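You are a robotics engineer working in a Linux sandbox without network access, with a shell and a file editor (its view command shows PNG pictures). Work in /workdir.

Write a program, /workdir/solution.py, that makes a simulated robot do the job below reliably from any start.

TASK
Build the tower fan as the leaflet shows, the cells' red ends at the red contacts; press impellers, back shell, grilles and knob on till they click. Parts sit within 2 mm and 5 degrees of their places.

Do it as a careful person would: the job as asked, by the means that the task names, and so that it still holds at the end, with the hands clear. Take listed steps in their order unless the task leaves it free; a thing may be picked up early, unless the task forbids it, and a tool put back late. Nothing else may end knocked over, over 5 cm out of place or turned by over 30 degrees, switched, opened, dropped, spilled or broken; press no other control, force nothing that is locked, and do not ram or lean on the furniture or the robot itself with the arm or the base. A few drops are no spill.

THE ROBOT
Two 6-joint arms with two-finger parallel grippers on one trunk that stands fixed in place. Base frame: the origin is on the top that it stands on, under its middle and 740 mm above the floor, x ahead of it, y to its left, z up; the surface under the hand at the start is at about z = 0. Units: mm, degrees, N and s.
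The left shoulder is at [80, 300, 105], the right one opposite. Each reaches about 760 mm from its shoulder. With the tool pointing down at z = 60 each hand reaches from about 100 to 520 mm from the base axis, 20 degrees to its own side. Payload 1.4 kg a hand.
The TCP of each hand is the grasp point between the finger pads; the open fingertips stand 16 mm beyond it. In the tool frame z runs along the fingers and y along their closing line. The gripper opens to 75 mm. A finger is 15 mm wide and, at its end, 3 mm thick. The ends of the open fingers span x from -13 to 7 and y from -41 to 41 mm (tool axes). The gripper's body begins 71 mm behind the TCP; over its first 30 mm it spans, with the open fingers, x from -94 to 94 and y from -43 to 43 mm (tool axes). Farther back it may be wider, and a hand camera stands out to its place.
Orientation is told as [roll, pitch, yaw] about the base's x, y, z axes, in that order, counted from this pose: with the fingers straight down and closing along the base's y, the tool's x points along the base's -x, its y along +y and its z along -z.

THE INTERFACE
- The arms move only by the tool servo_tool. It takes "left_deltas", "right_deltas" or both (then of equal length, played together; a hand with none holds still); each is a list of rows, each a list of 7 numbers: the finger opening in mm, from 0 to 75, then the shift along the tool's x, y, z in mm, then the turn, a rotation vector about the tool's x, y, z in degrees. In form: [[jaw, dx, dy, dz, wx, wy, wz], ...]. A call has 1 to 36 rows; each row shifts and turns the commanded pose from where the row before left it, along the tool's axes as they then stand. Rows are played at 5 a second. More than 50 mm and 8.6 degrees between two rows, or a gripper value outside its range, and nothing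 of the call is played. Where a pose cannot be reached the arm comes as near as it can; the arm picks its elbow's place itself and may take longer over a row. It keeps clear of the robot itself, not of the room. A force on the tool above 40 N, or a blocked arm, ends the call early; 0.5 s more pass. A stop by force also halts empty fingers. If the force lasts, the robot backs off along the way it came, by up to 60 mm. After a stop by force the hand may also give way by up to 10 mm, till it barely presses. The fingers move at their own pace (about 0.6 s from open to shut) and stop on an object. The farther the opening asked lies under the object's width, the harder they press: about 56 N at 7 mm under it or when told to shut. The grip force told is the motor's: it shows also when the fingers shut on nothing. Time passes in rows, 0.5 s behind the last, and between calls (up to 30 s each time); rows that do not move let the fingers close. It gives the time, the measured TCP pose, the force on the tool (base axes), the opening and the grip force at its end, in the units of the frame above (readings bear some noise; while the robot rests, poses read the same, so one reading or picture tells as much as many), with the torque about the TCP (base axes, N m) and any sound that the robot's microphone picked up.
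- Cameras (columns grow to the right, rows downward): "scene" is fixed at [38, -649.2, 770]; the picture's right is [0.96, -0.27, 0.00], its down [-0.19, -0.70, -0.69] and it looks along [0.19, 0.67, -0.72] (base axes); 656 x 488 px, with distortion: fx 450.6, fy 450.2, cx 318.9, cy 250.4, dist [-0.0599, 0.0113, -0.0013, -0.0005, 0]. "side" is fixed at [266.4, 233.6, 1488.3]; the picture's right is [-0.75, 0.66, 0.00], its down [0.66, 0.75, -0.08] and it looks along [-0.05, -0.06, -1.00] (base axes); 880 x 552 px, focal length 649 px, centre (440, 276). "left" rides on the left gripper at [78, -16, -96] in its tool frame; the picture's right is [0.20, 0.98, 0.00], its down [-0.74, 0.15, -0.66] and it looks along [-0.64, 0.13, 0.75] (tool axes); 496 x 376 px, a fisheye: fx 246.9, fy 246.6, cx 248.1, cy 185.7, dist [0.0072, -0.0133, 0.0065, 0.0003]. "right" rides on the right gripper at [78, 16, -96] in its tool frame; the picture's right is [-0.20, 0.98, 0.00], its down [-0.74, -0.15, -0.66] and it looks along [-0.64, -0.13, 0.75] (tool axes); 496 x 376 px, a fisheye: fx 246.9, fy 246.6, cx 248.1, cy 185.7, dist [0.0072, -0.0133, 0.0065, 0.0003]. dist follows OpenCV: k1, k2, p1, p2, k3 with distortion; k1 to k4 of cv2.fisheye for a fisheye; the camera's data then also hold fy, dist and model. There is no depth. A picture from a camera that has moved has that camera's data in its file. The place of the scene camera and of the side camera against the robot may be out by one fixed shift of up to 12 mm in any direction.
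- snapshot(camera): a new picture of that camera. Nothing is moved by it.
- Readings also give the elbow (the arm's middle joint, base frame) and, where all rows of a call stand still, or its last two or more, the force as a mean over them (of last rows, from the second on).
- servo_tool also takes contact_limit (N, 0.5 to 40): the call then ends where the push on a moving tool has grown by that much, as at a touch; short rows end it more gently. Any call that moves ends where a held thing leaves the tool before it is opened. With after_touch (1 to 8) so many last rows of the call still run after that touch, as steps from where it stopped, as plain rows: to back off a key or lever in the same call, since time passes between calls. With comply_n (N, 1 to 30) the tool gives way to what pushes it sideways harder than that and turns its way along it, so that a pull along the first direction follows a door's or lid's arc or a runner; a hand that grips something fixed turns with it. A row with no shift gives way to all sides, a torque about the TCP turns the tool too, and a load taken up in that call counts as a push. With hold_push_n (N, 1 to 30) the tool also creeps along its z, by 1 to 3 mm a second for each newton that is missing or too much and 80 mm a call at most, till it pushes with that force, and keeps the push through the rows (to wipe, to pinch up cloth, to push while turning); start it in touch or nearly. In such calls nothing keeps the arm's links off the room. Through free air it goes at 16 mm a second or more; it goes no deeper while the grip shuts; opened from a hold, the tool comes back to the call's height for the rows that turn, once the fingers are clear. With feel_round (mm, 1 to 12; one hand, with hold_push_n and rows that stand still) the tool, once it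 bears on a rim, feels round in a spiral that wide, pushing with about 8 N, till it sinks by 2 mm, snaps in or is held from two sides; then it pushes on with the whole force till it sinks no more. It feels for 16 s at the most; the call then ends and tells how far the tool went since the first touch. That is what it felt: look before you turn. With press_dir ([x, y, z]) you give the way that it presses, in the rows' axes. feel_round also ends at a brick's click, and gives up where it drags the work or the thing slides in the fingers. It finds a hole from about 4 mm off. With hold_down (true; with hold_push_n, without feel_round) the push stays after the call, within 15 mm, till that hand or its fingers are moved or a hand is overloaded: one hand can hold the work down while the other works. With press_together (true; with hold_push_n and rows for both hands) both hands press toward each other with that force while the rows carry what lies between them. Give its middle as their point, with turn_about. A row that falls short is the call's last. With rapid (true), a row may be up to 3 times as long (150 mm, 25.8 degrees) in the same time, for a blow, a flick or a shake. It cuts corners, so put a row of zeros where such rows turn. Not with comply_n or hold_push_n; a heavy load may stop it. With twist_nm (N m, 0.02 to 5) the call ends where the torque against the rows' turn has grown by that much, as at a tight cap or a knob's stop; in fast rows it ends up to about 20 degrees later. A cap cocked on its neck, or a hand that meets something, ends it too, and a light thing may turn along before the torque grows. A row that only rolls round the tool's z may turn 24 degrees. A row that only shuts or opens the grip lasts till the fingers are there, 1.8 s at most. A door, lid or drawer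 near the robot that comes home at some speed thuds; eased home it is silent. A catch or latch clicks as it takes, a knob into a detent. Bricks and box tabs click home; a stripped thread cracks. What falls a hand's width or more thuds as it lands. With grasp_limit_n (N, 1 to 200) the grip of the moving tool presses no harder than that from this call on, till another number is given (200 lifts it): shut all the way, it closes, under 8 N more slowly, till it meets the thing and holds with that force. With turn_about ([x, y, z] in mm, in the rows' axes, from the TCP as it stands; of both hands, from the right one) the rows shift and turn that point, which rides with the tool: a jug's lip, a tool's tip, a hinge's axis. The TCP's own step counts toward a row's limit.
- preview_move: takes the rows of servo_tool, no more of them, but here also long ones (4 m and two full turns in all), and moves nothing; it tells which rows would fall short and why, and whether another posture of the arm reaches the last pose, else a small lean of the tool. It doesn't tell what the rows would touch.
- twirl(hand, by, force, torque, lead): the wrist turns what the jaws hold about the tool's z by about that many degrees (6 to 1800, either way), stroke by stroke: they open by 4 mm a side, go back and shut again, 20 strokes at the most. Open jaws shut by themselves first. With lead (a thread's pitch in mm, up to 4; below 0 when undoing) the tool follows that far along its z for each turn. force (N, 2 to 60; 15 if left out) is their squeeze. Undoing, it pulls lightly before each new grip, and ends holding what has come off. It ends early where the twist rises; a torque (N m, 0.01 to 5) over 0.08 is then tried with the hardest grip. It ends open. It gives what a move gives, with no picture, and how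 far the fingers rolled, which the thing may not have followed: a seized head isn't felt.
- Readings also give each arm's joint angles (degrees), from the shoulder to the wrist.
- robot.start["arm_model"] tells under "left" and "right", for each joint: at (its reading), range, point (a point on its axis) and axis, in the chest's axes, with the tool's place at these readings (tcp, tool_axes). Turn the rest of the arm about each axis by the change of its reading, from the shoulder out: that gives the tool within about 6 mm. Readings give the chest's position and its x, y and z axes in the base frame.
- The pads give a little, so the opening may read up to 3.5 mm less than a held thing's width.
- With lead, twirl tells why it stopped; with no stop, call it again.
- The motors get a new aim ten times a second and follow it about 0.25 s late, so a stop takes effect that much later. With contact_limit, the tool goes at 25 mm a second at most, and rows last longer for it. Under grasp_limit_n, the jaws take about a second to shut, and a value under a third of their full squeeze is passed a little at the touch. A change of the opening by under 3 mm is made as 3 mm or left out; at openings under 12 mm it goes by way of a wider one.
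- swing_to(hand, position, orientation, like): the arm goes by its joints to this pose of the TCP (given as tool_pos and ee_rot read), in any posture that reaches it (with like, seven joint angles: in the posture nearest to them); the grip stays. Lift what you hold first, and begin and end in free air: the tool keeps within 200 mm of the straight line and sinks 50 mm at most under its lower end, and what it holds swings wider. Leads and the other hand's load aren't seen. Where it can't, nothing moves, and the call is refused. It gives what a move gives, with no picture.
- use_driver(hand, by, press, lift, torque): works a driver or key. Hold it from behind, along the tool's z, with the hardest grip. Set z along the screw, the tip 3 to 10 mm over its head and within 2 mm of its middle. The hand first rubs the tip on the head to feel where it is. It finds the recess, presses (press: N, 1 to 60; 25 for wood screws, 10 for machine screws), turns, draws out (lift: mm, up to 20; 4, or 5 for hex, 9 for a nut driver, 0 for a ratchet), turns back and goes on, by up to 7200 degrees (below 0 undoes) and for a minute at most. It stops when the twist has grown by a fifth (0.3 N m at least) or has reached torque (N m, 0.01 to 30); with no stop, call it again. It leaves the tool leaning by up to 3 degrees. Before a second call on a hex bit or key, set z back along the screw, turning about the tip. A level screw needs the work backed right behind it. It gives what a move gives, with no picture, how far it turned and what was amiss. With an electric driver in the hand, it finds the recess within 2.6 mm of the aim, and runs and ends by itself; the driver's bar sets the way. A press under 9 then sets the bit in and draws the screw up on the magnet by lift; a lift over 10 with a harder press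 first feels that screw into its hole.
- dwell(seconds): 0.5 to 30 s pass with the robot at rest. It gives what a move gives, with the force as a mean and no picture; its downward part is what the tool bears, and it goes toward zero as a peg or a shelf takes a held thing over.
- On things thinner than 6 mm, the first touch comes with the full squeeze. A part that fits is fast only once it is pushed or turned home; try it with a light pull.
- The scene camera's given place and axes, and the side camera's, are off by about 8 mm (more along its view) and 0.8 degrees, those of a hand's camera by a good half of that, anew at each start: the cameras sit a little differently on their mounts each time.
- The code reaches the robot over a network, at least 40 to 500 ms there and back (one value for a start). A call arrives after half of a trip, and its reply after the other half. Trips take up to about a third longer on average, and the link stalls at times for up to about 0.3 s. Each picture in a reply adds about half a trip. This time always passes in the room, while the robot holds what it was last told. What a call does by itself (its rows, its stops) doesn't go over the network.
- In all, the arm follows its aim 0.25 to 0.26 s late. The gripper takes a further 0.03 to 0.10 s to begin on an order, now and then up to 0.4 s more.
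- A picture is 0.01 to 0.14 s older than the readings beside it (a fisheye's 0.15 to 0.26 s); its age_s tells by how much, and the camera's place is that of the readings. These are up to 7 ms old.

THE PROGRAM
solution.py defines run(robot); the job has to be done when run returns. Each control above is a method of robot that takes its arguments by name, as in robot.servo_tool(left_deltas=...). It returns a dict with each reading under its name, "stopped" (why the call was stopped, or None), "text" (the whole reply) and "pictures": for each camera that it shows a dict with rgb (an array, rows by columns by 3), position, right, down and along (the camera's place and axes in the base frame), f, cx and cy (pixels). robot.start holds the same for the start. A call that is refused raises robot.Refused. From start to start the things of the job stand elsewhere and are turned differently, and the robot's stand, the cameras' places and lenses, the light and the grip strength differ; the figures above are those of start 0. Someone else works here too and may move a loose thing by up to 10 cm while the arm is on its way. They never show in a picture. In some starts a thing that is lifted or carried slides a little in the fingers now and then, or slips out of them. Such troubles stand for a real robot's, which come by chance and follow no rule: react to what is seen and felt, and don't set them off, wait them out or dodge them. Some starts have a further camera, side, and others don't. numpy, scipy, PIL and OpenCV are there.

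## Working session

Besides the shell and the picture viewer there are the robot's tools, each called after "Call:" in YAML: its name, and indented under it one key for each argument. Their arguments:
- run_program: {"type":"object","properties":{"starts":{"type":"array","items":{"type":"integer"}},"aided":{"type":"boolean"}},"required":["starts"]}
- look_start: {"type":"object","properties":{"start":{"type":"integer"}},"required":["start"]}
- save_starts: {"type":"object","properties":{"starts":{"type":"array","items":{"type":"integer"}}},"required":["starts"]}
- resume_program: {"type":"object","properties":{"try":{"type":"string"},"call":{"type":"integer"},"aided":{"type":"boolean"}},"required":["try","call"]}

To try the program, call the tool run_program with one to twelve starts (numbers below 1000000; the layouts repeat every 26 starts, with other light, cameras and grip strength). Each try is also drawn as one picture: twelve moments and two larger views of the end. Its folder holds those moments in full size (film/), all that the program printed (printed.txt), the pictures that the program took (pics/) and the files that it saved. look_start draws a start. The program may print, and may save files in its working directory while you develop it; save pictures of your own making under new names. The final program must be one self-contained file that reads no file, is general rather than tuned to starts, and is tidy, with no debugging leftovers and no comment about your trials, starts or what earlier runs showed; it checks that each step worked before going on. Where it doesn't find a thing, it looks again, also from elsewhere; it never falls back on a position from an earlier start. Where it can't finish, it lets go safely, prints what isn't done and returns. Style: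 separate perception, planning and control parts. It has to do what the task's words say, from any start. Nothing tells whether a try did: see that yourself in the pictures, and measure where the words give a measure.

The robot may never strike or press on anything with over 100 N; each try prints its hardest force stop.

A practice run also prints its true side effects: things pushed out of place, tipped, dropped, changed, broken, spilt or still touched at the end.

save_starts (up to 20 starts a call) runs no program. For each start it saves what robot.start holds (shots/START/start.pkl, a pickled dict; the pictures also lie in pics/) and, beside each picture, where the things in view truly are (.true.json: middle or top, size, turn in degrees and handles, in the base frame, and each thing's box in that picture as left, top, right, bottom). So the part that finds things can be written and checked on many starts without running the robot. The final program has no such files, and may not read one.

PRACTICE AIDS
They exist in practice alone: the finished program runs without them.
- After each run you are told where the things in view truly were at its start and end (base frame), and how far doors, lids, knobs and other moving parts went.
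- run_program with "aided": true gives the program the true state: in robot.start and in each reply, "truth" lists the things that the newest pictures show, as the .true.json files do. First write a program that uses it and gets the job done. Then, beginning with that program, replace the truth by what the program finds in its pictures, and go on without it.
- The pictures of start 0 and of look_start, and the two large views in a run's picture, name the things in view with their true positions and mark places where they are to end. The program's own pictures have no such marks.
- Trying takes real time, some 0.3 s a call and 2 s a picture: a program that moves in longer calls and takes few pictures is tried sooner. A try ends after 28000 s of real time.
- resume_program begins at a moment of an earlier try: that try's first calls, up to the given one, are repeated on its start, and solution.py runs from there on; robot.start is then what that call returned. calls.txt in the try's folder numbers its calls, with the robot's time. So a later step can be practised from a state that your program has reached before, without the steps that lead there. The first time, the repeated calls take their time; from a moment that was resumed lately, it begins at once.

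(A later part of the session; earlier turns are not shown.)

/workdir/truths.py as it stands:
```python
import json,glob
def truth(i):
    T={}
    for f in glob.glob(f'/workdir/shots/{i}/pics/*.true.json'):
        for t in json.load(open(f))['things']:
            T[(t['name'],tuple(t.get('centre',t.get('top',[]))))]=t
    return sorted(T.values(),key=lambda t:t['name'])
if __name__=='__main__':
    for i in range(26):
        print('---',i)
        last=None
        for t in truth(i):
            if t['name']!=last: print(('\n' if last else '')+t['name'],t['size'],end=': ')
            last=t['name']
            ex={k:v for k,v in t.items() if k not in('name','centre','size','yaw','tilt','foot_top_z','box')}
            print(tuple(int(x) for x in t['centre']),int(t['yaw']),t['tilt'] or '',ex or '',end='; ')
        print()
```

View /workdir/v/sc9.png

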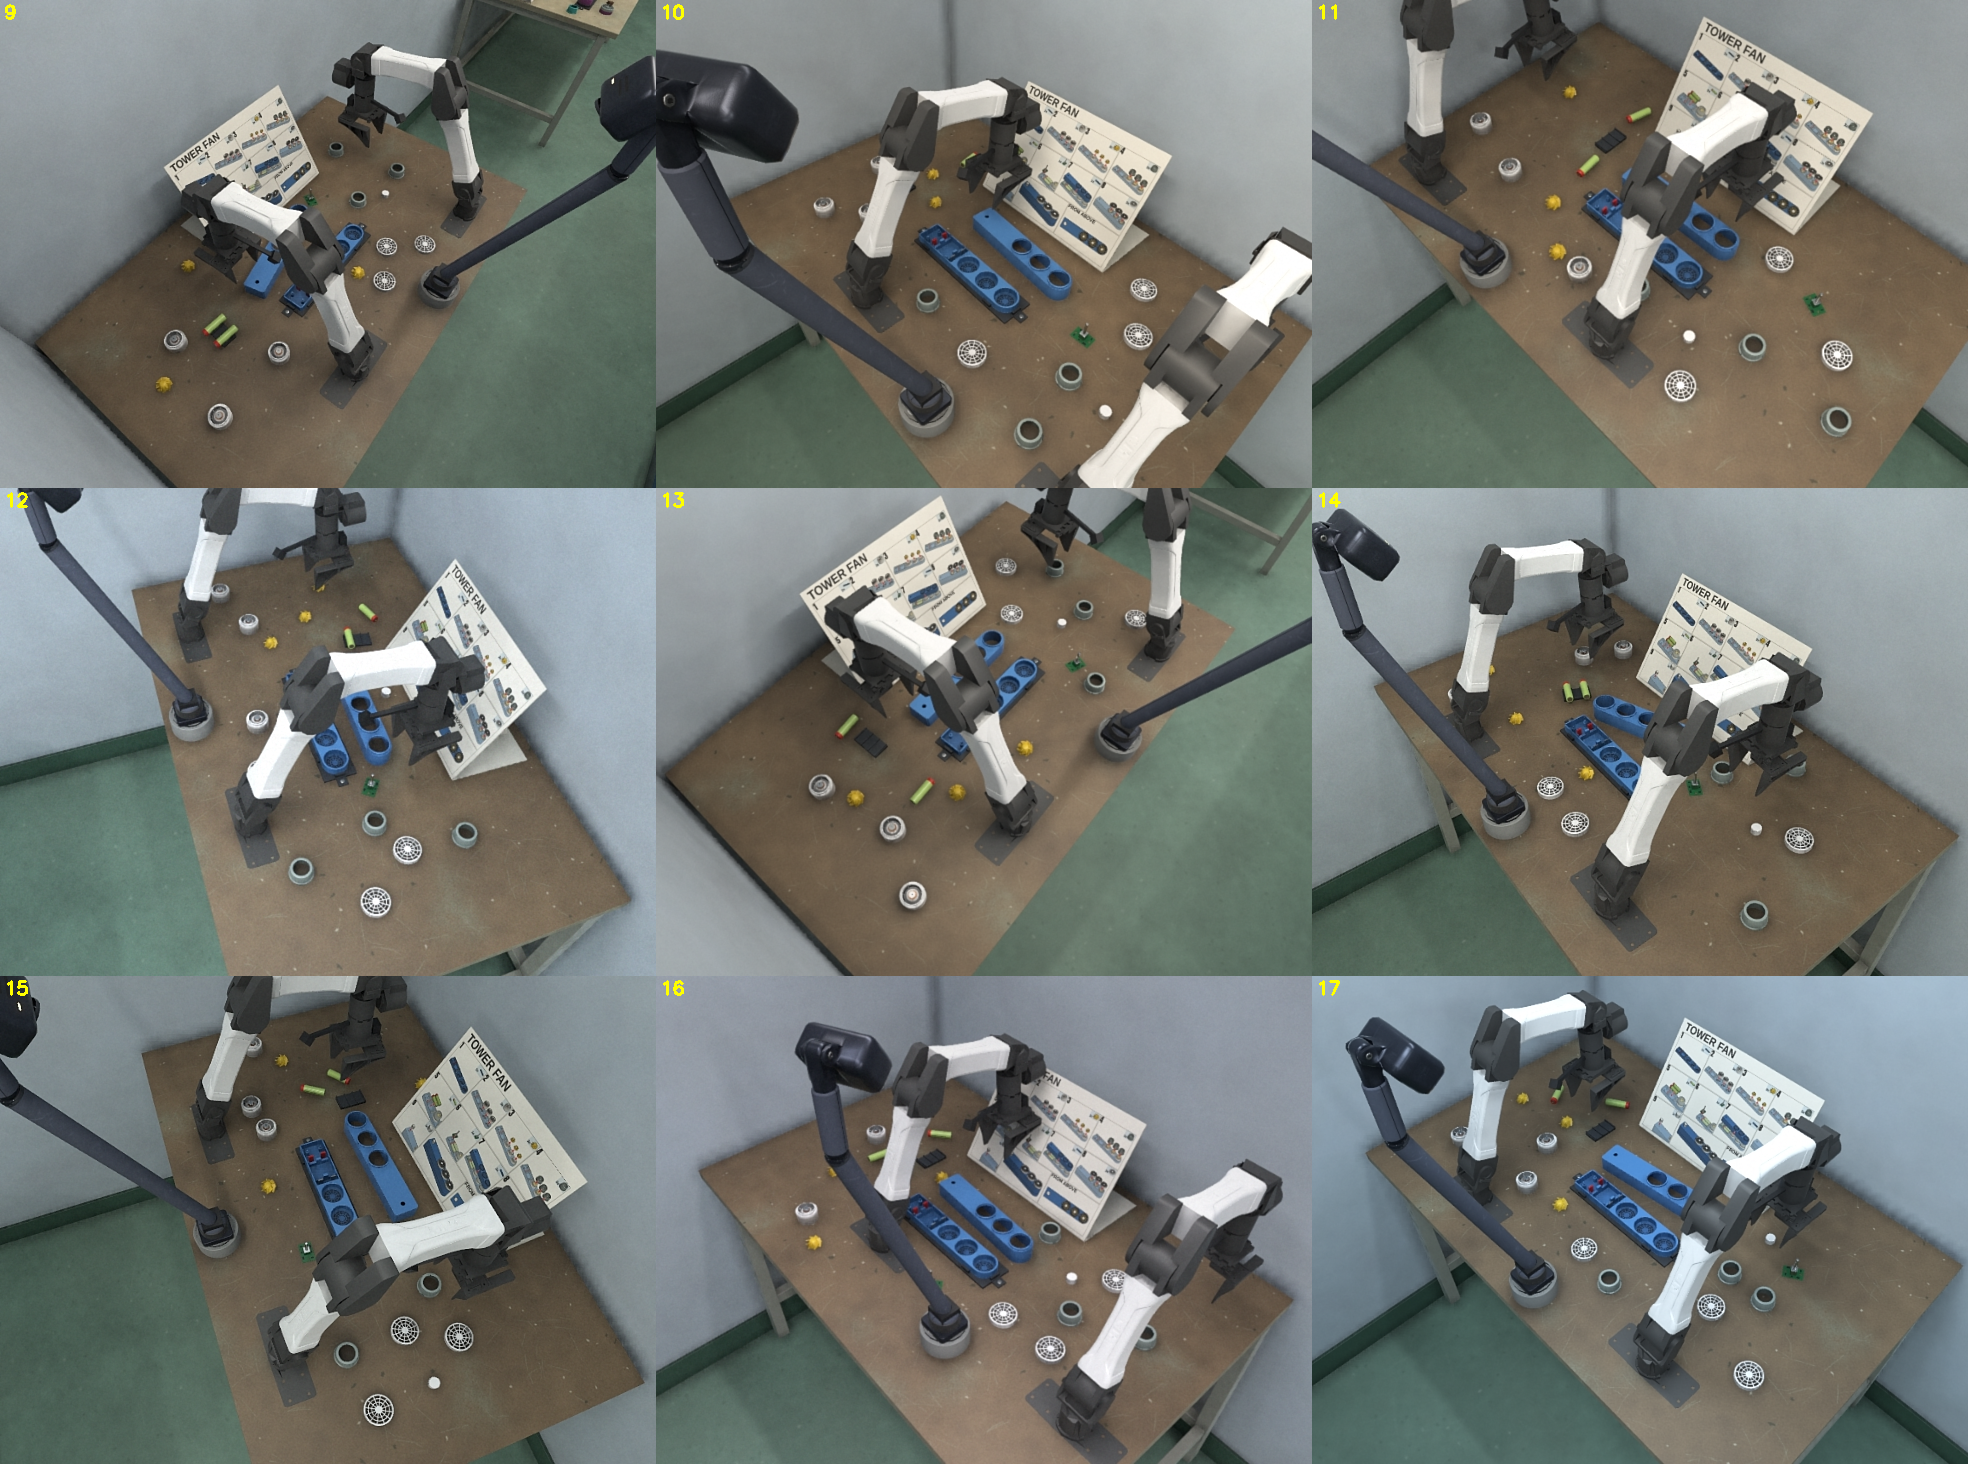

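View /workdir/v/sc18.png

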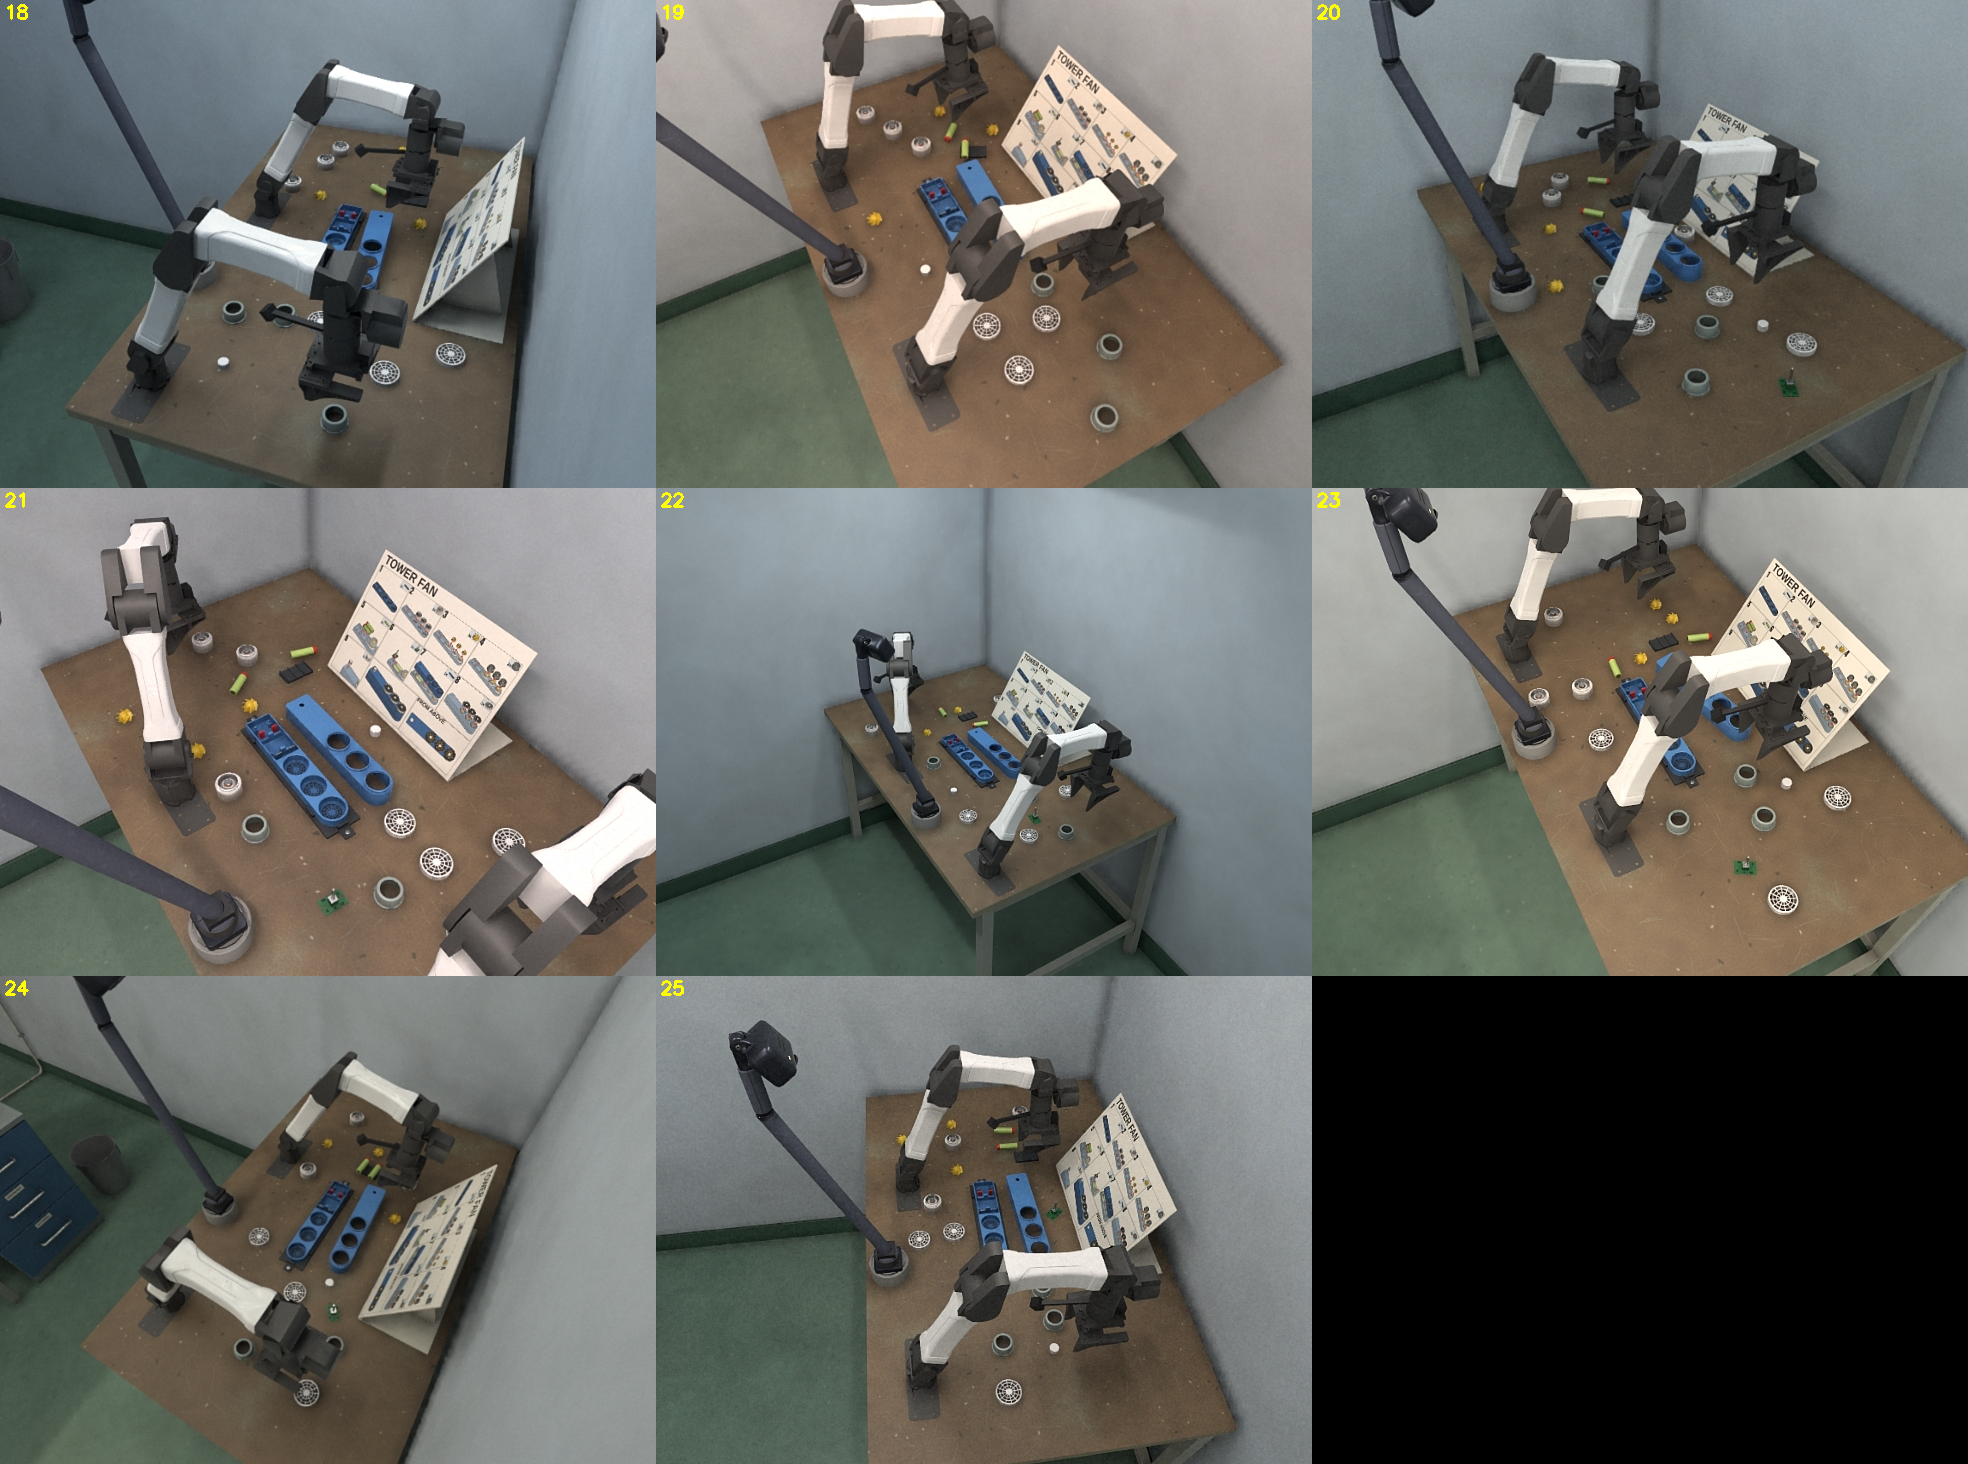

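```bash
cd /workdir; python3 truths.py | tail -n +149 | cut -c1-150; python3 - <<'E'
import pickle,numpy as np
for i in [0,1,2,21]:
    s=pickle.load(open(f'shots/{i}/start.pkl','rb'))
    for c in ['left','right']:
        p=s['pictures'][c]; print(i,c,p['f'],p['fy'],p['cx'],p['cy'],p['dist'])
    p=s['pictures']['scene']; print(p['f'],p['dist'])
    p=s['pictures']['side']; print({k:v for k,v in p.items() if k in('f','dist','model')})
    print(s['arm_model']['left']['point'][:2],s['arm_model']['right']['point'][:2])
E
```

```text
inlet grille [59.0, 59.0, 12.0]: (374, -127, 6) 109  ; (125, -36, 6) -139  ; 
red-tipped cell [65.0, 17.0, 17.0]: (233, 567, 9) 173  ; (412, 537, 9) -49  ; 
speed knob [22.0, 22.0, 15.0]: (305, -61, 8) 163  ; 
tower fan back shell [307.0, 60.0, 42.0]: (282, 196, 21) -94  ; 
tower fan motor [50.0, 50.0, 39.0]: (243, 491, 20) -40  ; (-33, 486, 20) 164  ; (273, 642, 20) 164  ; 
--- 17
air duct [52.0, 52.0, 26.0]: (124, -101, 13) -20  ; (331, -359, 13) -102  ; (332, -265, 13) -93  ; 
control board [30.0, 46.0, 51.0]: (437, -358, 26) -149  ; 
impeller [37.0, 37.0, 14.0]: (189, 145, 7) 162  ; (385, 359, 7) -128  ; (358, 517, 7) -170  ; 
inlet grille [59.0, 59.0, 12.0]: (143, 4, 6) 114  ; (238, -294, 6) -44  ; 
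red-tipped cell [65.0, 17.0, 17.0]: (438, 460, 9) 31  ; (534, 316, 9) 121  ; 
speed knob [22.0, 22.0, 15.0]: (470, -267, 8) 21  ; 
tower fan back shell [307.0, 60.0, 42.0]: (392, 22, 21) -83  ; 
tower fan motor [50.0, 50.0, 39.0]: (171, 248, 20) 176  ; (292, 320, 20) 102  ; (145, 494, 20) 158  ; 
--- 18
air duct [52.0, 52.0, 26.0]: (428, -284, 13) -1  ; (250, -66, 13) -84  ; (141, -91, 13) 60  ; 
control board [30.0, 46.0, 51.0]: (356, -141, 26) 37  ; 
impeller [37.0, 37.0, 14.0]: (462, 366, 7) -110  ; (172, 413, 7) -104  ; (337, 734, 7) -17  ; 
inlet grille [59.0, 59.0, 12.0]: (607, -63, 6) 118  ; (328, -56, 6) 1  ; 
red-tipped cell [65.0, 17.0, 17.0]: (329, 482, 9) 150  ; (425, 590, 9) 50  ; 
speed knob [22.0, 22.0, 15.0]: (179, -226, 8) 52  ; 
tower fan back shell [307.0, 60.0, 42.0]: (377, 192, 21) -86  ; 
tower fan motor [50.0, 50.0, 39.0]: (158, 663, 20) 104  ; (138, 575, 20) -56  ; (85, 429, 20) -109  ; 
--- 19
air duct [52.0, 52.0, 26.0]: (383, -223, 13) 85  ; (430, -414, 13) -179  ; (337, -530, 13) 106  ; 
control board [30.0, 46.0, 51.0]: (471, -105, 26) -112  ; 
impeller [37.0, 37.0, 14.0]: (111, 131, 7) 114  ; (519, 277, 7) 166  ; (418, 418, 7) 3  ; 
inlet grille [59.0, 59.0, 12.0]: (225, -254, 6) -117  ; (348, -297, 6) 90  ; 
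red-tipped cell [65.0, 17.0, 17.0]: (413, 233, 17) -117  ; (408, 316, 9) 47  ; 
speed knob [22.0, 22.0, 15.0]: (165, -66, 8) 61  ; 
tower fan back shell [307.0, 60.0, 42.0]: (377, 16, 21) -93  ; 
tower fan motor [50.0, 50.0, 39.0]: (312, 297, 20) 84  ; (220, 490, 20) -151  ; (267, 394, 20) -62  ; 
--- 20
air duct [52.0, 52.0, 26.0]: (308, -302, 13) 16  ; (187, -70, 13) -52  ; (198, -423, 13) -55  ; 
control board [30.0, 46.0, 51.0]: (346, -511, 26) 151  ; 
impeller [37.0, 37.0, 14.0]: (95, -9, 7) 63  ; (184, 229, 7) -66  ; (112, 544, 7) 70  ; 
inlet grille [59.0, 59.0, 12.0]: (398, -223, 6) 77  ; (196, -221, 6) 48  ; 
red-tipped cell [65.0, 17.0, 17.0]: (319, 245, 9) -53  ; (422, 409, 9) 142  ; 
speed knob [22.0, 22.0, 15.0]: (414, -353, 8) 7  ; 
tower fan back shell [307.0, 60.0, 42.0]: (390, 10, 21) -90  ; 
tower fan motor [50.0, 50.0, 39.0]: (465, 19, 20) 13  ; (314, 450, 20) -137  ; (252, 365, 20) 13  ; 
--- 21
air duct [52.0, 52.0, 26.0]: (141, 136, 13) 160  ; (264, -102, 13) 119  ; (319, -224, 13) 45  ; 
control board [30.0, 46.0, 51.0]: (178, -58, 26) -93  ; 
impeller [37.0, 37.0, 14.0]: (294, 424, 7) 81  ; (136, 372, 7) -46  ; (48, 555, 7) -123  ; 
inlet grille [59.0, 59.0, 12.0]: (372, -5, 6) -85  ; (508, -153, 6) 11  ; 
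red-tipped cell [65.0, 17.0, 17.0]: (308, 498, 9) -144  ; (495, 507, 9) 164 155 ; 
speed knob [22.0, 22.0, 15.0]: (478, 202, 8) 178  ; 
tower fan back shell [307.0, 60.0, 42.0]: (378, 201, 21) -89  ; 
tower fan motor [50.0, 50.0, 39.0]: (372, 568, 20) -83  ; (146, 245, 20) -104  ; (305, 677, 20) 53  ; 
--- 22
air duct [52.0, 52.0, 26.0]: (157, 249, 13) 78  ; (357, -84, 13) -42  ; (357, -294, 13) -141  ; 
control board [30.0, 46.0, 51.0]: (314, -180, 26) -9  ; 
impeller [37.0, 37.0, 14.0]: (229, 451, 7) 166  ; (417, 537, 7) -114  ; (191, 655, 7) 8  ; 
inlet grille [59.0, 59.0, 12.0]: (124, -64, 6) 130  ; (246, -242, 6) 92  ; 
red-tipped cell [65.0, 17.0, 17.0]: (354, 547, 9) -96  ; (441, 391, 9) -17  ; 
speed knob [22.0, 22.0, 15.0]: (146, 76, 8) 108  ; 
tower fan back shell [307.0, 60.0, 42.0]: (385, 183, 21) -88  ; 
tower fan motor [50.0, 50.0, 39.0]: (601, 495, 20) 39  ; (126, 413, 20) 28  ; (43, 562, 20) 142  ; 
--- 23
air duct [52.0, 52.0, 26.0]: (371, -418, 13) 2  ; (395, -304, 13) 74  ; (201, -344, 13) 126  ; 
control board [30.0, 46.0, 51.0]: (277, -495, 26) 61  ; 
impeller [37.0, 37.0, 14.0]: (346, 142, 7) -40  ; (481, 320, 7) -36  ; (494, 246, 7) 101  ; 
inlet grille [59.0, 59.0, 12.0]: (143, -63, 6) 173  ; (549, -442, 6) -11  ; 
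red-tipped cell [65.0, 17.0, 17.0]: (270, 137, 9) -97  ; (525, 141, 9) 163  ; 
speed knob [22.0, 22.0, 15.0]: (468, -360, 8) 64  ; 
tower fan back shell [307.0, 60.0, 42.0]: (424, -58, 21) -78  ; 
tower fan motor [50.0, 50.0, 39.0]: (53, 114, 20) 149  ; (196, 385, 20) -106  ; (163, 99, 20) 157  ; 
--- 24
air duct [52.0, 52.0, 26.0]: (306, -311, 13) -6  ; (495, -196, 13) 98  ; (221, -191, 13) 35  ; 
control board [30.0, 46.0, 51.0]: (450, -117, 26) 39  ; 
impeller [37.0, 37.0, 14.0]: (472, 235, 7) -123  ; (141, 415, 7) 157  ; (313, 464, 7) 125  ; 
inlet grille [59.0, 59.0, 12.0]: (336, -120, 6) 25  ; (154, -21, 6) 44  ; 
red-tipped cell [65.0, 17.0, 17.0]: (301, 371, 17) -95  ; (344, 367, 17) -95  ; 
speed knob [22.0, 22.0, 15.0]: (403, -50, 8) -51  ; 
tower fan back shell [307.0, 60.0, 42.0]: (392, 140, 21) -87  ; 
tower fan motor [50.0, 50.0, 39.0]: (181, 566, 20) 108  ; (153, 264, 20) -96  ; (458, 384, 20) -47  ; 
--- 25
air duct [52.0, 52.0, 26.0]: (380, -108, 13) 162  ; (257, -249, 13) -104  ; (390, -202, 13) 3  ; 
control board [30.0, 46.0, 51.0]: (468, 139, 26) -49  ; 
impeller [37.0, 37.0, 14.0]: (210, 340, 7) 66  ; (50, 495, 7) -110  ; (213, 549, 7) -103  ; 
inlet grille [59.0, 59.0, 12.0]: (177, 103, 6) -161  ; (81, 87, 6) 4  ; 
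red-tipped cell [65.0, 17.0, 17.0]: (382, 492, 9) 172  ; (378, 418, 9) 0  ; 
speed knob [22.0, 22.0, 15.0]: (375, -274, 8) -62  ; 
tower fan back shell [307.0, 60.0, 42.0]: (385, 116, 21) -87  ; 
tower fan motor [50.0, 50.0, 39.0]: (445, 559, 20) 99  ; (211, 451, 20) -39  ; (128, 206, 20) -34  ; 
0 left 246.9 246.6 248.1 185.7 [ 0.0072 -0.0133  0.0065  0.0003]
0 right 246.9 246.6 248.1 185.7 [ 0.0072 -0.0133  0.0065  0.0003]
450.6 [-0.0599  0.0113 -0.0013 -0.0005  0.    ]
{'f': 649.4}
[[60.0, 300.0, -40.9], [80.0, 299.8, 0.0]] [[60.0, -300.0, -40.9], [80.0, -299.8, 0.0]]
1 left 246.9 246.6 248.1 185.7 [ 0.0072 -0.0133  0.0065  0.0003]
1 right 246.9 246.6 248.1 185.7 [ 0.0072 -0.0133  0.0065  0.0003]
626.2 [-0.0599  0.0113 -0.0013 -0.0005  0.    ]
{'f': 566.0}
[[60.0, 300.0, -40.9], [80.0, 299.8, 0.0]] [[60.0, -300.0, -40.9], [80.0, -299.8, 0.0]]
2 left 246.9 246.6 248.1 185.7 [ 0.0072 -0.0133  0.0065  0.0003]
2 right 246.9 246.6 248.1 185.7 [ 0.0072 -0.0133  0.0065  0.0003]
533.0 [-0.0599  0.0113 -0.0013 -0.0005  0.    ]
{'f': 612.4}
[[60.0, 300.0, -40.9], [80.0, 299.8, 0.0]] [[60.0, -300.0, -40.9], [80.0, -299.8, 0.0]]
21 left 246.9 246.6 248.1 185.7 [ 0.0072 -0.0133  0.0065  0.0003]
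21 right 246.9 246.6 248.1 185.7 [ 0.0072 -0.0133  0.0065  0.0003]
530.1 [-0.0599  0.0113 -0.0013 -0.0005  0.    ]
{'f': 729.2}
[[60.0, 300.0, -40.9], [69.4, 317.7, 0.0]] [[60.0, -300.0, -40.9], [80.0, -299.8, 0.0]]
```

```bash
cd /workdir; cat > lib.py <<'E'
import numpy as np, cv2, pickle
from scipy.spatial.transform import Rotation as Rot
R0=np.diag([-1.,1.,-1.])
def rpy2R(r): return Rot.from_euler('xyz',r,degrees=True).as_matrix()@R0
def R2rpy(R): return Rot.from_matrix(R@R0).as_euler('xyz',degrees=True)
def rv2R(v): return Rot.from_rotvec(np.array(v,float),degrees=True).as_matrix()
def R2rv(R): return Rot.from_matrix(R).as_rotvec(degrees=True)
def camR(p):
    M=np.array([p['right'],p['down'],p['along']],float).T
    u,s,vt=np.linalg.svd(M); return u@vt
def proj_cam(p,X):
    X=np.atleast_2d(X); m=p.get('model'); fy=p.get('fy',p['f'])
    if m=='fisheye':
        r=np.hypot(X[:,0],X[:,1])+1e-12; th=np.arctan2(r,X[:,2]); k=p['dist']; t2=th*th
        d=th*(1+t2*(k[0]+t2*(k[1]+t2*(k[2]+t2*k[3]))))
        return np.c_[p['f']*d*X[:,0]/r+p['cx'],fy*d*X[:,1]/r+p['cy']]
    x=X[:,0]/X[:,2]; y=X[:,1]/X[:,2]
    if m=='radial':
        k1,k2,p1,p2,k3=p['dist']; r2=x*x+y*y; g=1+r2*(k1+r2*(k2+r2*k3))
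        x,y=x*g+2*p1*x*y+p2*(r2+2*x*x),y*g+p1*(r2+2*y*y)+2*p2*x*y
    return np.c_[p['f']*x+p['cx'],fy*y+p['cy']]
def proj(p,X): return proj_cam(p,(np.atleast_2d(X)-p['position'])@camR(p))
def ray_cam(p,uv):
    uv=np.atleast_2d(np.array(uv,float)); m=p.get('model'); fy=p.get('fy',p['f'])
    x=(uv[:,0]-p['cx'])/p['f']; y=(uv[:,1]-p['cy'])/fy
    if m=='fisheye':
        d=np.hypot(x,y)+1e-12; th=d.copy(); k=p['dist']
        for _ in range(8):
            t2=th*th; th=d/(1+t2*(k[0]+t2*(k[1]+t2*(k[2]+t2*k[3]))))
        return np.c_[np.sin(th)*x/d,np.sin(th)*y/d,np.cos(th)]
    if m=='radial':
        k1,k2,p1,p2,k3=p['dist']; a,b=x.copy(),y.copy()
        for _ in range(10):
            r2=a*a+b*b; g=1+r2*(k1+r2*(k2+r2*k3))
            a,b=(x-2*p1*a*b-p2*(r2+2*a*a))/g,(y-p1*(r2+2*b*b)-2*p2*a*b)/g
        x,y=a,b
    v=np.c_[x,y,np.ones_like(x)]; return v/np.linalg.norm(v,axis=1)[:,None]
def ray(p,uv): return ray_cam(p,uv)@camR(p).T
def onz(p,uv,z):
    d=ray(p,uv); return p['position']+d*((z-p['position'][2])/d[:,2])[:,None]
def tri(obs):
    A=np.zeros((3,3)); b=np.zeros(3)
    for p,uv in obs:
        d=ray(p,uv)[0]; M=np.eye(3)-np.outer(d,d); A+=M; b+=M@p['position']
    return np.linalg.solve(A,b)
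def shot(i): return pickle.load(open(f'/workdir/shots/{i}/start.pkl','rb'))
E
python3 - <<'E'
from lib import *
s=shot(0); a=s['pictures']['scene']; b=s['pictures']['side']
for u,v in [((455,75),(313,510)),((557,170),(163,335)),((462,275),(263,291))]: print(tri([(a,u),(b,v)]))
s=shot(3); b=s['pictures']['side']
print(onz(b,[(1283-880,788-552),(1420-880,780-552)],20))
print(onz(b,[(1232-880,684-552),(1435-880,675-552)],0))
E
cat > solution.py <<'E'
import os,sys,time
def run(robot):
    print(os.getcwd(), os.listdir('.'), sys.version)
    try:
        sys.path.insert(0,'/workdir'); import lib; print('lib ok')
    except Exception as e: print('no lib',e)
    print([a for a in dir(robot) if not a.startswith('_')])
    def sh(r):
        print(r['text']); print(list(r.keys()), list(r.get('pictures',{}).keys())); print()
    print(robot.start.get('truth'))
    t=time.time()
    sh(robot.servo_tool(left_deltas=[[75,0,0,-20,0,0,0]]*4)); print(time.time()-t)
    sh(robot.servo_tool(left_deltas=[[75,0,0,0,0,0,0]]*2)); print(time.time()-t)
    sh(robot.servo_tool(left_deltas=[[75,0,0,0,0,0,0]]*2)); print(time.time()-t)
    sh(robot.servo_tool(left_deltas=[[75,0,0,20,0,0,0]]*4)); print(time.time()-t)
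    sh(robot.snapshot(camera='left')); print(time.time()-t)
    sh(robot.dwell(seconds=0.5)); print(time.time()-t)
    sh(robot.preview_move(left_deltas=[[75,-400,0,20,0,0,0]])); print(time.time()-t)
    sh(robot.swing_to(hand='left',position=[300,200,200],orientation=[0,0,0])); print(time.time()-t)
    for k in range(6):
        r=robot.servo_tool(left_deltas=[[75,1,0,0,0,0,0]]); print(r['left_tool_pos'],r['left_ee_rot'],r['left_ft_force'],r['left_joint angles'])
    for k in range(6):
        r=robot.servo_tool(left_deltas=[[75,-1,0,0,0,0,0]]); print(r['left_tool_pos'],r['left_ee_rot'],r['left_ft_force'],r['left_joint angles'])
    print(time.time()-t)
    print(r.get('truth'))
E
```

```text
[665.90486551 327.41942404 260.10248031]
[ 664.3826907  -100.1352861   265.43207389]
[ 518.83247723 -101.2444885     4.95557695]
[[289.11143332 249.51786643  20.        ]
 [279.15293399 -31.94254854  20.        ]]
[[540.73407336 339.56189315   0.        ]
 [519.55703911 -98.77967486   0.        ]]
```

Call:
run_program:
  starts: [0]
  aided: true

```text
start 0: the program crashed; ended at 7 s after 8 calls; force stops 0; side effects: none; picture: runs/003_start0/film.png
truly, at the start (base frame, mm): tower fan motor middle [151.0, 450.0, 20.0], turned 158.0 degrees; air duct middle [159.0, -46.0, 13.0], turned 29.0 degrees; tower fan motor middle [513.0, 507.0, 20.0], turned 20.0 degrees; air duct middle [201.0, -200.0, 13.0], turned 16.0 degrees; tower fan motor middle [252.0, 446.0, 20.0], turned 152.0 degrees; air duct middle [345.0, -344.0, 13.0], turned 18.0 degrees; red-tipped cell middle [332.0, 369.0, 17.0], turned -78.0 degrees; red-tipped cell middle [538.0, 389.0, 9.0], turned -43.0 degrees; control board middle [468.0, -158.0, 26.0], turned 75.0 degrees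; impeller middle [457.0, 245.0, 7.0], turned -2.0 degrees; impeller middle [443.0, 346.0, 7.0], turned -135.0 degrees; impeller middle [314.0, 566.0, 7.0], turned 86.0 degrees; tower fan back shell middle [383.0, 138.0, 21.0], turned -89.0 degrees; speed knob middle [396.0, -222.0, 8.0], turned -150.0 degrees; inlet grille middle [341.0, -118.0, 6.0], turned 146.0 degrees; inlet grille middle [227.0, -379.0, 6.0], turned 1.0 degrees
truly, at the end (base frame, mm): tower fan motor middle [151.0, 450.0, 20.0], turned 158.0 degrees; air duct middle [159.0, -46.0, 13.0], turned 29.0 degrees; tower fan motor middle [513.0, 507.0, 20.0], turned 20.0 degrees; air duct middle [201.0, -200.0, 13.0], turned 16.0 degrees; tower fan motor middle [252.0, 446.0, 20.0], turned 152.0 degrees; air duct middle [345.0, -344.0, 13.0], turned 18.0 degrees; red-tipped cell middle [332.0, 369.0, 17.0], turned -78.0 degrees; red-tipped cell middle [538.0, 389.0, 9.0], turned -43.0 degrees; control board middle [468.0, -158.0, 26.0], turned 75.0 degrees; impeller middle [457.0, 245.0, 7.0], turned -2.0 degrees; impeller middle [443.0, 346.0, 7.0], turned -135.0 degrees; impeller middle [314.0, 566.0, 7.0], turned 86.0 degrees; tower fan back shell middle [383.0, 138.0, 21.0], turned -89.0 degrees; speed knob middle [396.0, -222.0, 8.0], turned -150.0 degrees; inlet grille middle [341.0, -118.0, 6.0], turned 146.0 degrees; inlet grille middle [227.0, -379.0, 6.0], turned 1.0 degrees
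int angles', 'left_elbow', 'right_tool_pos', 'right_ee_rot', 'right_ft_force', 'right_torque', 'right_grip_width', 'right_grip_force', 'right_joint angles', 'right_elbow', "left joints allow a turn about the tool's z of", 'chest position', 'chest axes', 'truth', 'pictures'] []

3.4746687412261963
taken
['stopped', 'text', 'taken', 'truth', 'pictures'] ['left']

5.339208126068115
t: 6.2
left_tool_pos: [398.1, 294.1, 78.2]
left_ee_rot: [-0.8, -0.2, 0.2]
left_ft_force: [2.6, 0.1, 2.0]
left_mean force: [2.48, -0.01, 2.0]
left_torque: [-0.01, 0.08, -0.01]
left_grip_width: 74.9
left_grip_force: 0.0
left_joint angles: [0.5, 24.7, 0.0, 85.1, 70.0, 89.2, 0.7]
left_elbow: [190.0, 299.0, 345.3]
right_tool_pos: [397.6, -294.6, 124.9]
right_ee_rot: [0.7, 0.6, -0.3]
right_ft_force: [0.1, -0.6, -0.3]
right_mean force: [0.03, 0.09, -0.16]
right_torque: [0.02, -0.03, 0.0]
right_grip_width: 74.9
right_grip_force: 0.1
right_joint angles: [0.5, 25.2, 0.0, 73.8, 81.5, 89.3, 0.8]
right_elbow: [192.9, -299.1, 344.0]
chest position: [0.1, -0.0, 105.0]
chest axes: [[1.0, 0.0, 0.0], [0.0, 1.0, 0.0], [0.0, 0.0, 1.0]]
['stopped', 'text', 't', 'left_tool_pos', 'left_ee_rot', 'left_ft_force', 'left_mean force', 'left_torque', 'left_grip_width', 'left_grip_force', 'left_joint angles', 'left_elbow', 'right_tool_pos', 'right_ee_rot', 'right_ft_force', 'right_mean force', 'right_torque', 'right_grip_width', 'right_grip_force', 'right_joint angles', 'right_elbow', 'chest position', 'chest axes', 'truth', 'pictures'] []

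6.291277170181274
left hand would fall short: row 1 (row 1: joint 4 at its end (1 is at the shoulder); short by 297.0 mm and 0.0 degrees; no clear posture reaches the last pose from here)
['stopped', 'text', 'left hand would fall short', 'truth', 'pictures'] []

6.603567361831665
Traceback (most recent call last):
  File "solution.py", line 19, in run
    sh(robot.swing_to(hand='left',position=[300,200,200],orientation=[0,0,0])); print(time.time()-t)
       ~~~~~~~~~~~~~~^^^^^^^^^^^^^^^^^^^^^^^^^^^^^^^^^^^^^^^^^^^^^^^^^^^^^^^^
Refused: it found no way there; nothing moved
```

```bash
cd /workdir; ls -R runs | head -40; cat runs/003_start0/calls.txt | cut -c1-200; head -c 7000 runs/003_start0/printed.txt | cut -c1-700
```

```text
runs:
003_start0

runs/003_start0:
calls.txt
film
film.png
pics
printed.txt
solution.py

runs/003_start0/film:
00_0s.png
01_0s.png
02_0s.png
03_5s.png
04_5s.png
05_5s.png
06_5s.png
07_5s.png
08_5s.png
09_7s.png
10_7s.png
11_7s.png

runs/003_start0/pics:
000_left.json
000_left.png
000_right.json
000_right.png
000_scene.json
000_scene.png
000_side.json
000_side.png
005_left.json
005_left.png
1 1.3 s servo_tool
2 2.3 s servo_tool
3 3.4 s servo_tool
4 4.9 s servo_tool
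5 5.0 s snapshot
6 6.2 s dwell
7 6.4 s preview_move
/workdir/runs/003_start0 ['.link', 'solution.py', 'printed.txt', 'pics'] 3.13.15 (main, Aug  5 2026, 12:25:43) [GCC 15.3.0]
lib ok
['Refused', 'start']
[{'name': 'tower fan motor', 'centre': [151.0, 450.0, 20.0], 'size': [50.0, 50.0, 39.0], 'yaw': 158.0, 'tilt': 0, 'foot_top_z': [0.0, 39.0]}, {'name': 'air duct', 'centre': [159.0, -46.0, 13.0], 'size': [52.0, 52.0, 26.0], 'yaw': 29.0, 'tilt': 0, 'foot_top_z': [0.0, 26.0]}, {'name': 'tower fan motor', 'centre': [513.0, 507.0, 20.0], 'size': [50.0, 50.0, 39.0], 'yaw': 20.0, 'tilt': 0, 'foot_top_z': [0.0, 39.0]}, {'name': 'air duct', 'centre': [201.0, -200.0, 13.0], 'size': [52.0, 52.0, 26.0], 'yaw': 16.0, 'tilt': 0, 'foot_top_z': [0.0, 26.0]}, {'name': 'tower fan motor', 'centre': [252.0, 446.0, 20.0], 'size': [50.0, 50.0, 39.0], 'yaw': 152.0, 'tilt': 0, 'foot_top_z': [0.0, 39.0]}, {'name': '
t: 1.3
left_tool_pos: [400.5, 294.2, 153.8]
left_ee_rot: [-0.8, -1.6, 0.1]
left_ft_force: [-6.5, 0.4, -4.0]
left_torque: [-0.01, -0.08, 0.0]
left_grip_width: 74.9
left_grip_force: 0.0
left_joint angles: [0.5, 24.8, 0.0, 67.4, 86.2, 89.2, 0.7]
left_elbow: [191.2, 299.0, 345.0]
left hand out of reach, approached as far as the arm can: row 2 (row 2: joint 4 at its end (1 is at the shoulder); short by 5.0 mm and 0.0 degrees)
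right_tool_pos: [397.6, -294.6, 124.9]
right_ee_rot: [0.7, 0.6, -0.3]
right_ft_force: [0.2, -0.4, 0.0]
right_torque: [0.02, 0.0, 0.0]
right_grip_width: 74.9
right_grip_force: 0.1
right_joint angles: [0.5, 25.2, 0.0, 73.8, 81.5, 89.3, 0.8]
right_elbow: [192.9, -299.1, 344.0]
left joints allow a turn about the tool's z of: [120.0, -120.0]
chest position: [0.1, -0.0, 105.0]
chest axes: [[1.0, 0.0, 0.0], [0.0, 1.0, 0.0], [0.0, 0.0, 1.0]]
['stopped', 'text', 't', 'left_tool_pos', 'left_ee_rot', 'left_ft_force', 'left_torque', 'left_grip_width', 'left_grip_force', 'left_joint angles', 'left_elbow', 'left hand out of reach, approached as far as the arm can', 'right_tool_pos', 'right_ee_rot', 'right_ft_force', 'right_torque', 'right_grip_width', 'right_grip_force', 'right_joint angles', 'right_elbow', "left joints allow a turn about the tool's z of", 'chest position', 'chest axes', 'truth', 'pictures'] []

0.9189872741699219
t: 2.3
left_tool_pos: [395.6, 294.1, 155.1]
left_ee_rot: [-0.8, -0.5, 0.1]
left_ft_force: [-7.7, 0.8, -4.1]
left_mean force: [-8.18, 0.13, -4.68]
left_torque: [-0.02, -0.05, 0.0]
left_grip_width: 74.9
left_grip_force: 0.0
left_joint angles: [0.5, 24.8, 0.0, 67.3, 87.4, 89.2, 0.7]
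left_elbow: [191.2, 299.0, 345.0]
right_tool_pos: [397.6, -294.6, 124.9]
right_ee_rot: [0.7, 0.6, -0.3]
right_ft_force: [-0.8, 1.0, 0.0]
right_mean force: [0.25, 0.36, 0.02]
right_torque: [-0.03, -0.02, -0.01]
right_grip_width: 74.9
right_grip_force: 0.1
right_joint angles: [0.5, 25.2, 0.0, 73.8, 81.5, 89.3, 0.8]
right_elbow: [192.9, -299.1, 344.0]
left joints allow a turn about the tool's z of: [120.0, -120.0]
chest position: [0.1, -0.0, 105.0]
chest axes: [[1.0, 0.0, 0.0], [0.0, 1.0, 0.0], [0.0, 0.0, 1.0]]
['stopped', 'text', 't', 'left_tool_pos', 'left_ee_rot', 'left_ft_force', 'left_mean force', 'left_torque', 'left_grip_width', 'left_grip_force', 'left_joint angles', 'left_elbow', 'right_tool_pos', 'right_ee_rot', 'right_ft_force', 'right_mean force', 'right_torque', 'right_grip_width', 'right_grip_force', 'right_joint angles', 'right_elbow', "left joints allow a turn about the tool's z of", 'chest position', 'chest axes', 'truth', 'pictures'] []

1.6354973316192627
t: 3.4
left_tool_pos: [395.7, 294.1, 155.2]
left_ee_rot: [-0.8, -0.5, 0.1]
left_ft_force: [-8.3, -0.7, -4.4]
left_mean force: [-7.98, -0.15, -4.27]
left_torque: [-0.01, -0.06, -0.02]
left_grip_width: 74.9
left_grip_force: 0.0
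left_joint angles: [0.5, 24.8, 0.0, 67.3, 87.4, 89.2, 0.7]
left_elbow: [191.2, 299.0, 345.0]
right_tool_pos: [397.6, -294.6, 124.9]
right_ee_rot: [0.7, 0.6, -0.3]
right_ft_force: [-0.2, 0.1, 0.1]
right_mean force: [0.15, 0.14, 0.17]
right_torque: [0.01, 0.03, -0.01]
right_grip_width: 74.9
right_grip_force: 0.0
right_joint angles: [0.5, 25.2, 0.0, 73.8, 81.5, 89.3, 0.8]
right_elbow: [192.9, -299.1, 344.0]
left joints allow a turn about the tool's z of: [120.0, -120.0]
chest position: [0.1, -0.0, 105.0]
chest axes: [[1.0, 0.0, 0.0], [0.0, 1.0, 0.0], [0.0, 0.0, 1.0]]
['stopped', 'text', 't', 'left_tool_pos', 'left_ee_rot', 'left_ft_force', 'left_mean force', 'left_torque', 'left_grip_width', 'left_grip_force', 'left_joint angles', 'left_elbow', 'right_tool_pos', 'right_ee_rot', 'right_ft_force', 'right_mean force', 'right_torque', 'right_grip_width', 'right_grip_force', 'right_joint angles', 'right_elbow', "left joints allow a turn about the tool's z of", 'chest position', 'chest axes', 'truth', 'pictures'] []

2.4832687377929688
t: 4.9
left_tool_pos: [393.2, 294.1, 79.9]
left_ee_rot: [-0.7, 0.9, 0.2]
left_ft_force: [2.3, 0.3, 1.9]
left_torque: [0.0, 0.08, 0.02]
left_grip_width: 74.9
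left_grip_force: 0.1
left_joint angles: [0.5, 24.7, 0.0, 84.9, 71.3, 89.2, 0.7]
left_elbow: [190.0, 299.0, 345.3]
right_tool_pos: [397.6, -294.6, 124.9]
right_ee_rot: [0.7, 0.6, -0.3]
right_ft_force: [-0.3, 0.6, 0.1]
right_torque: [0.02, -0.01, -0.02]
right_grip_width: 74.9
right_grip_force: 0.1
right_joint angles: [0.5, 25.2, 0.0, 73.8, 81.5, 89.3, 0.8]
right_elbow: [192.9, -299.1, 344.0]
left joints allow a turn about the tool's z of: [120.0, -120.0]
chest position: [0.1, -0.0, 105.0]
chest axes: [[1.0, 0.0, 0.0], [0.0, 1.0, 0.0], [0.0, 0.0, 1.0]]
['stopped', 'text', 't', 'left_tool_pos', '
```

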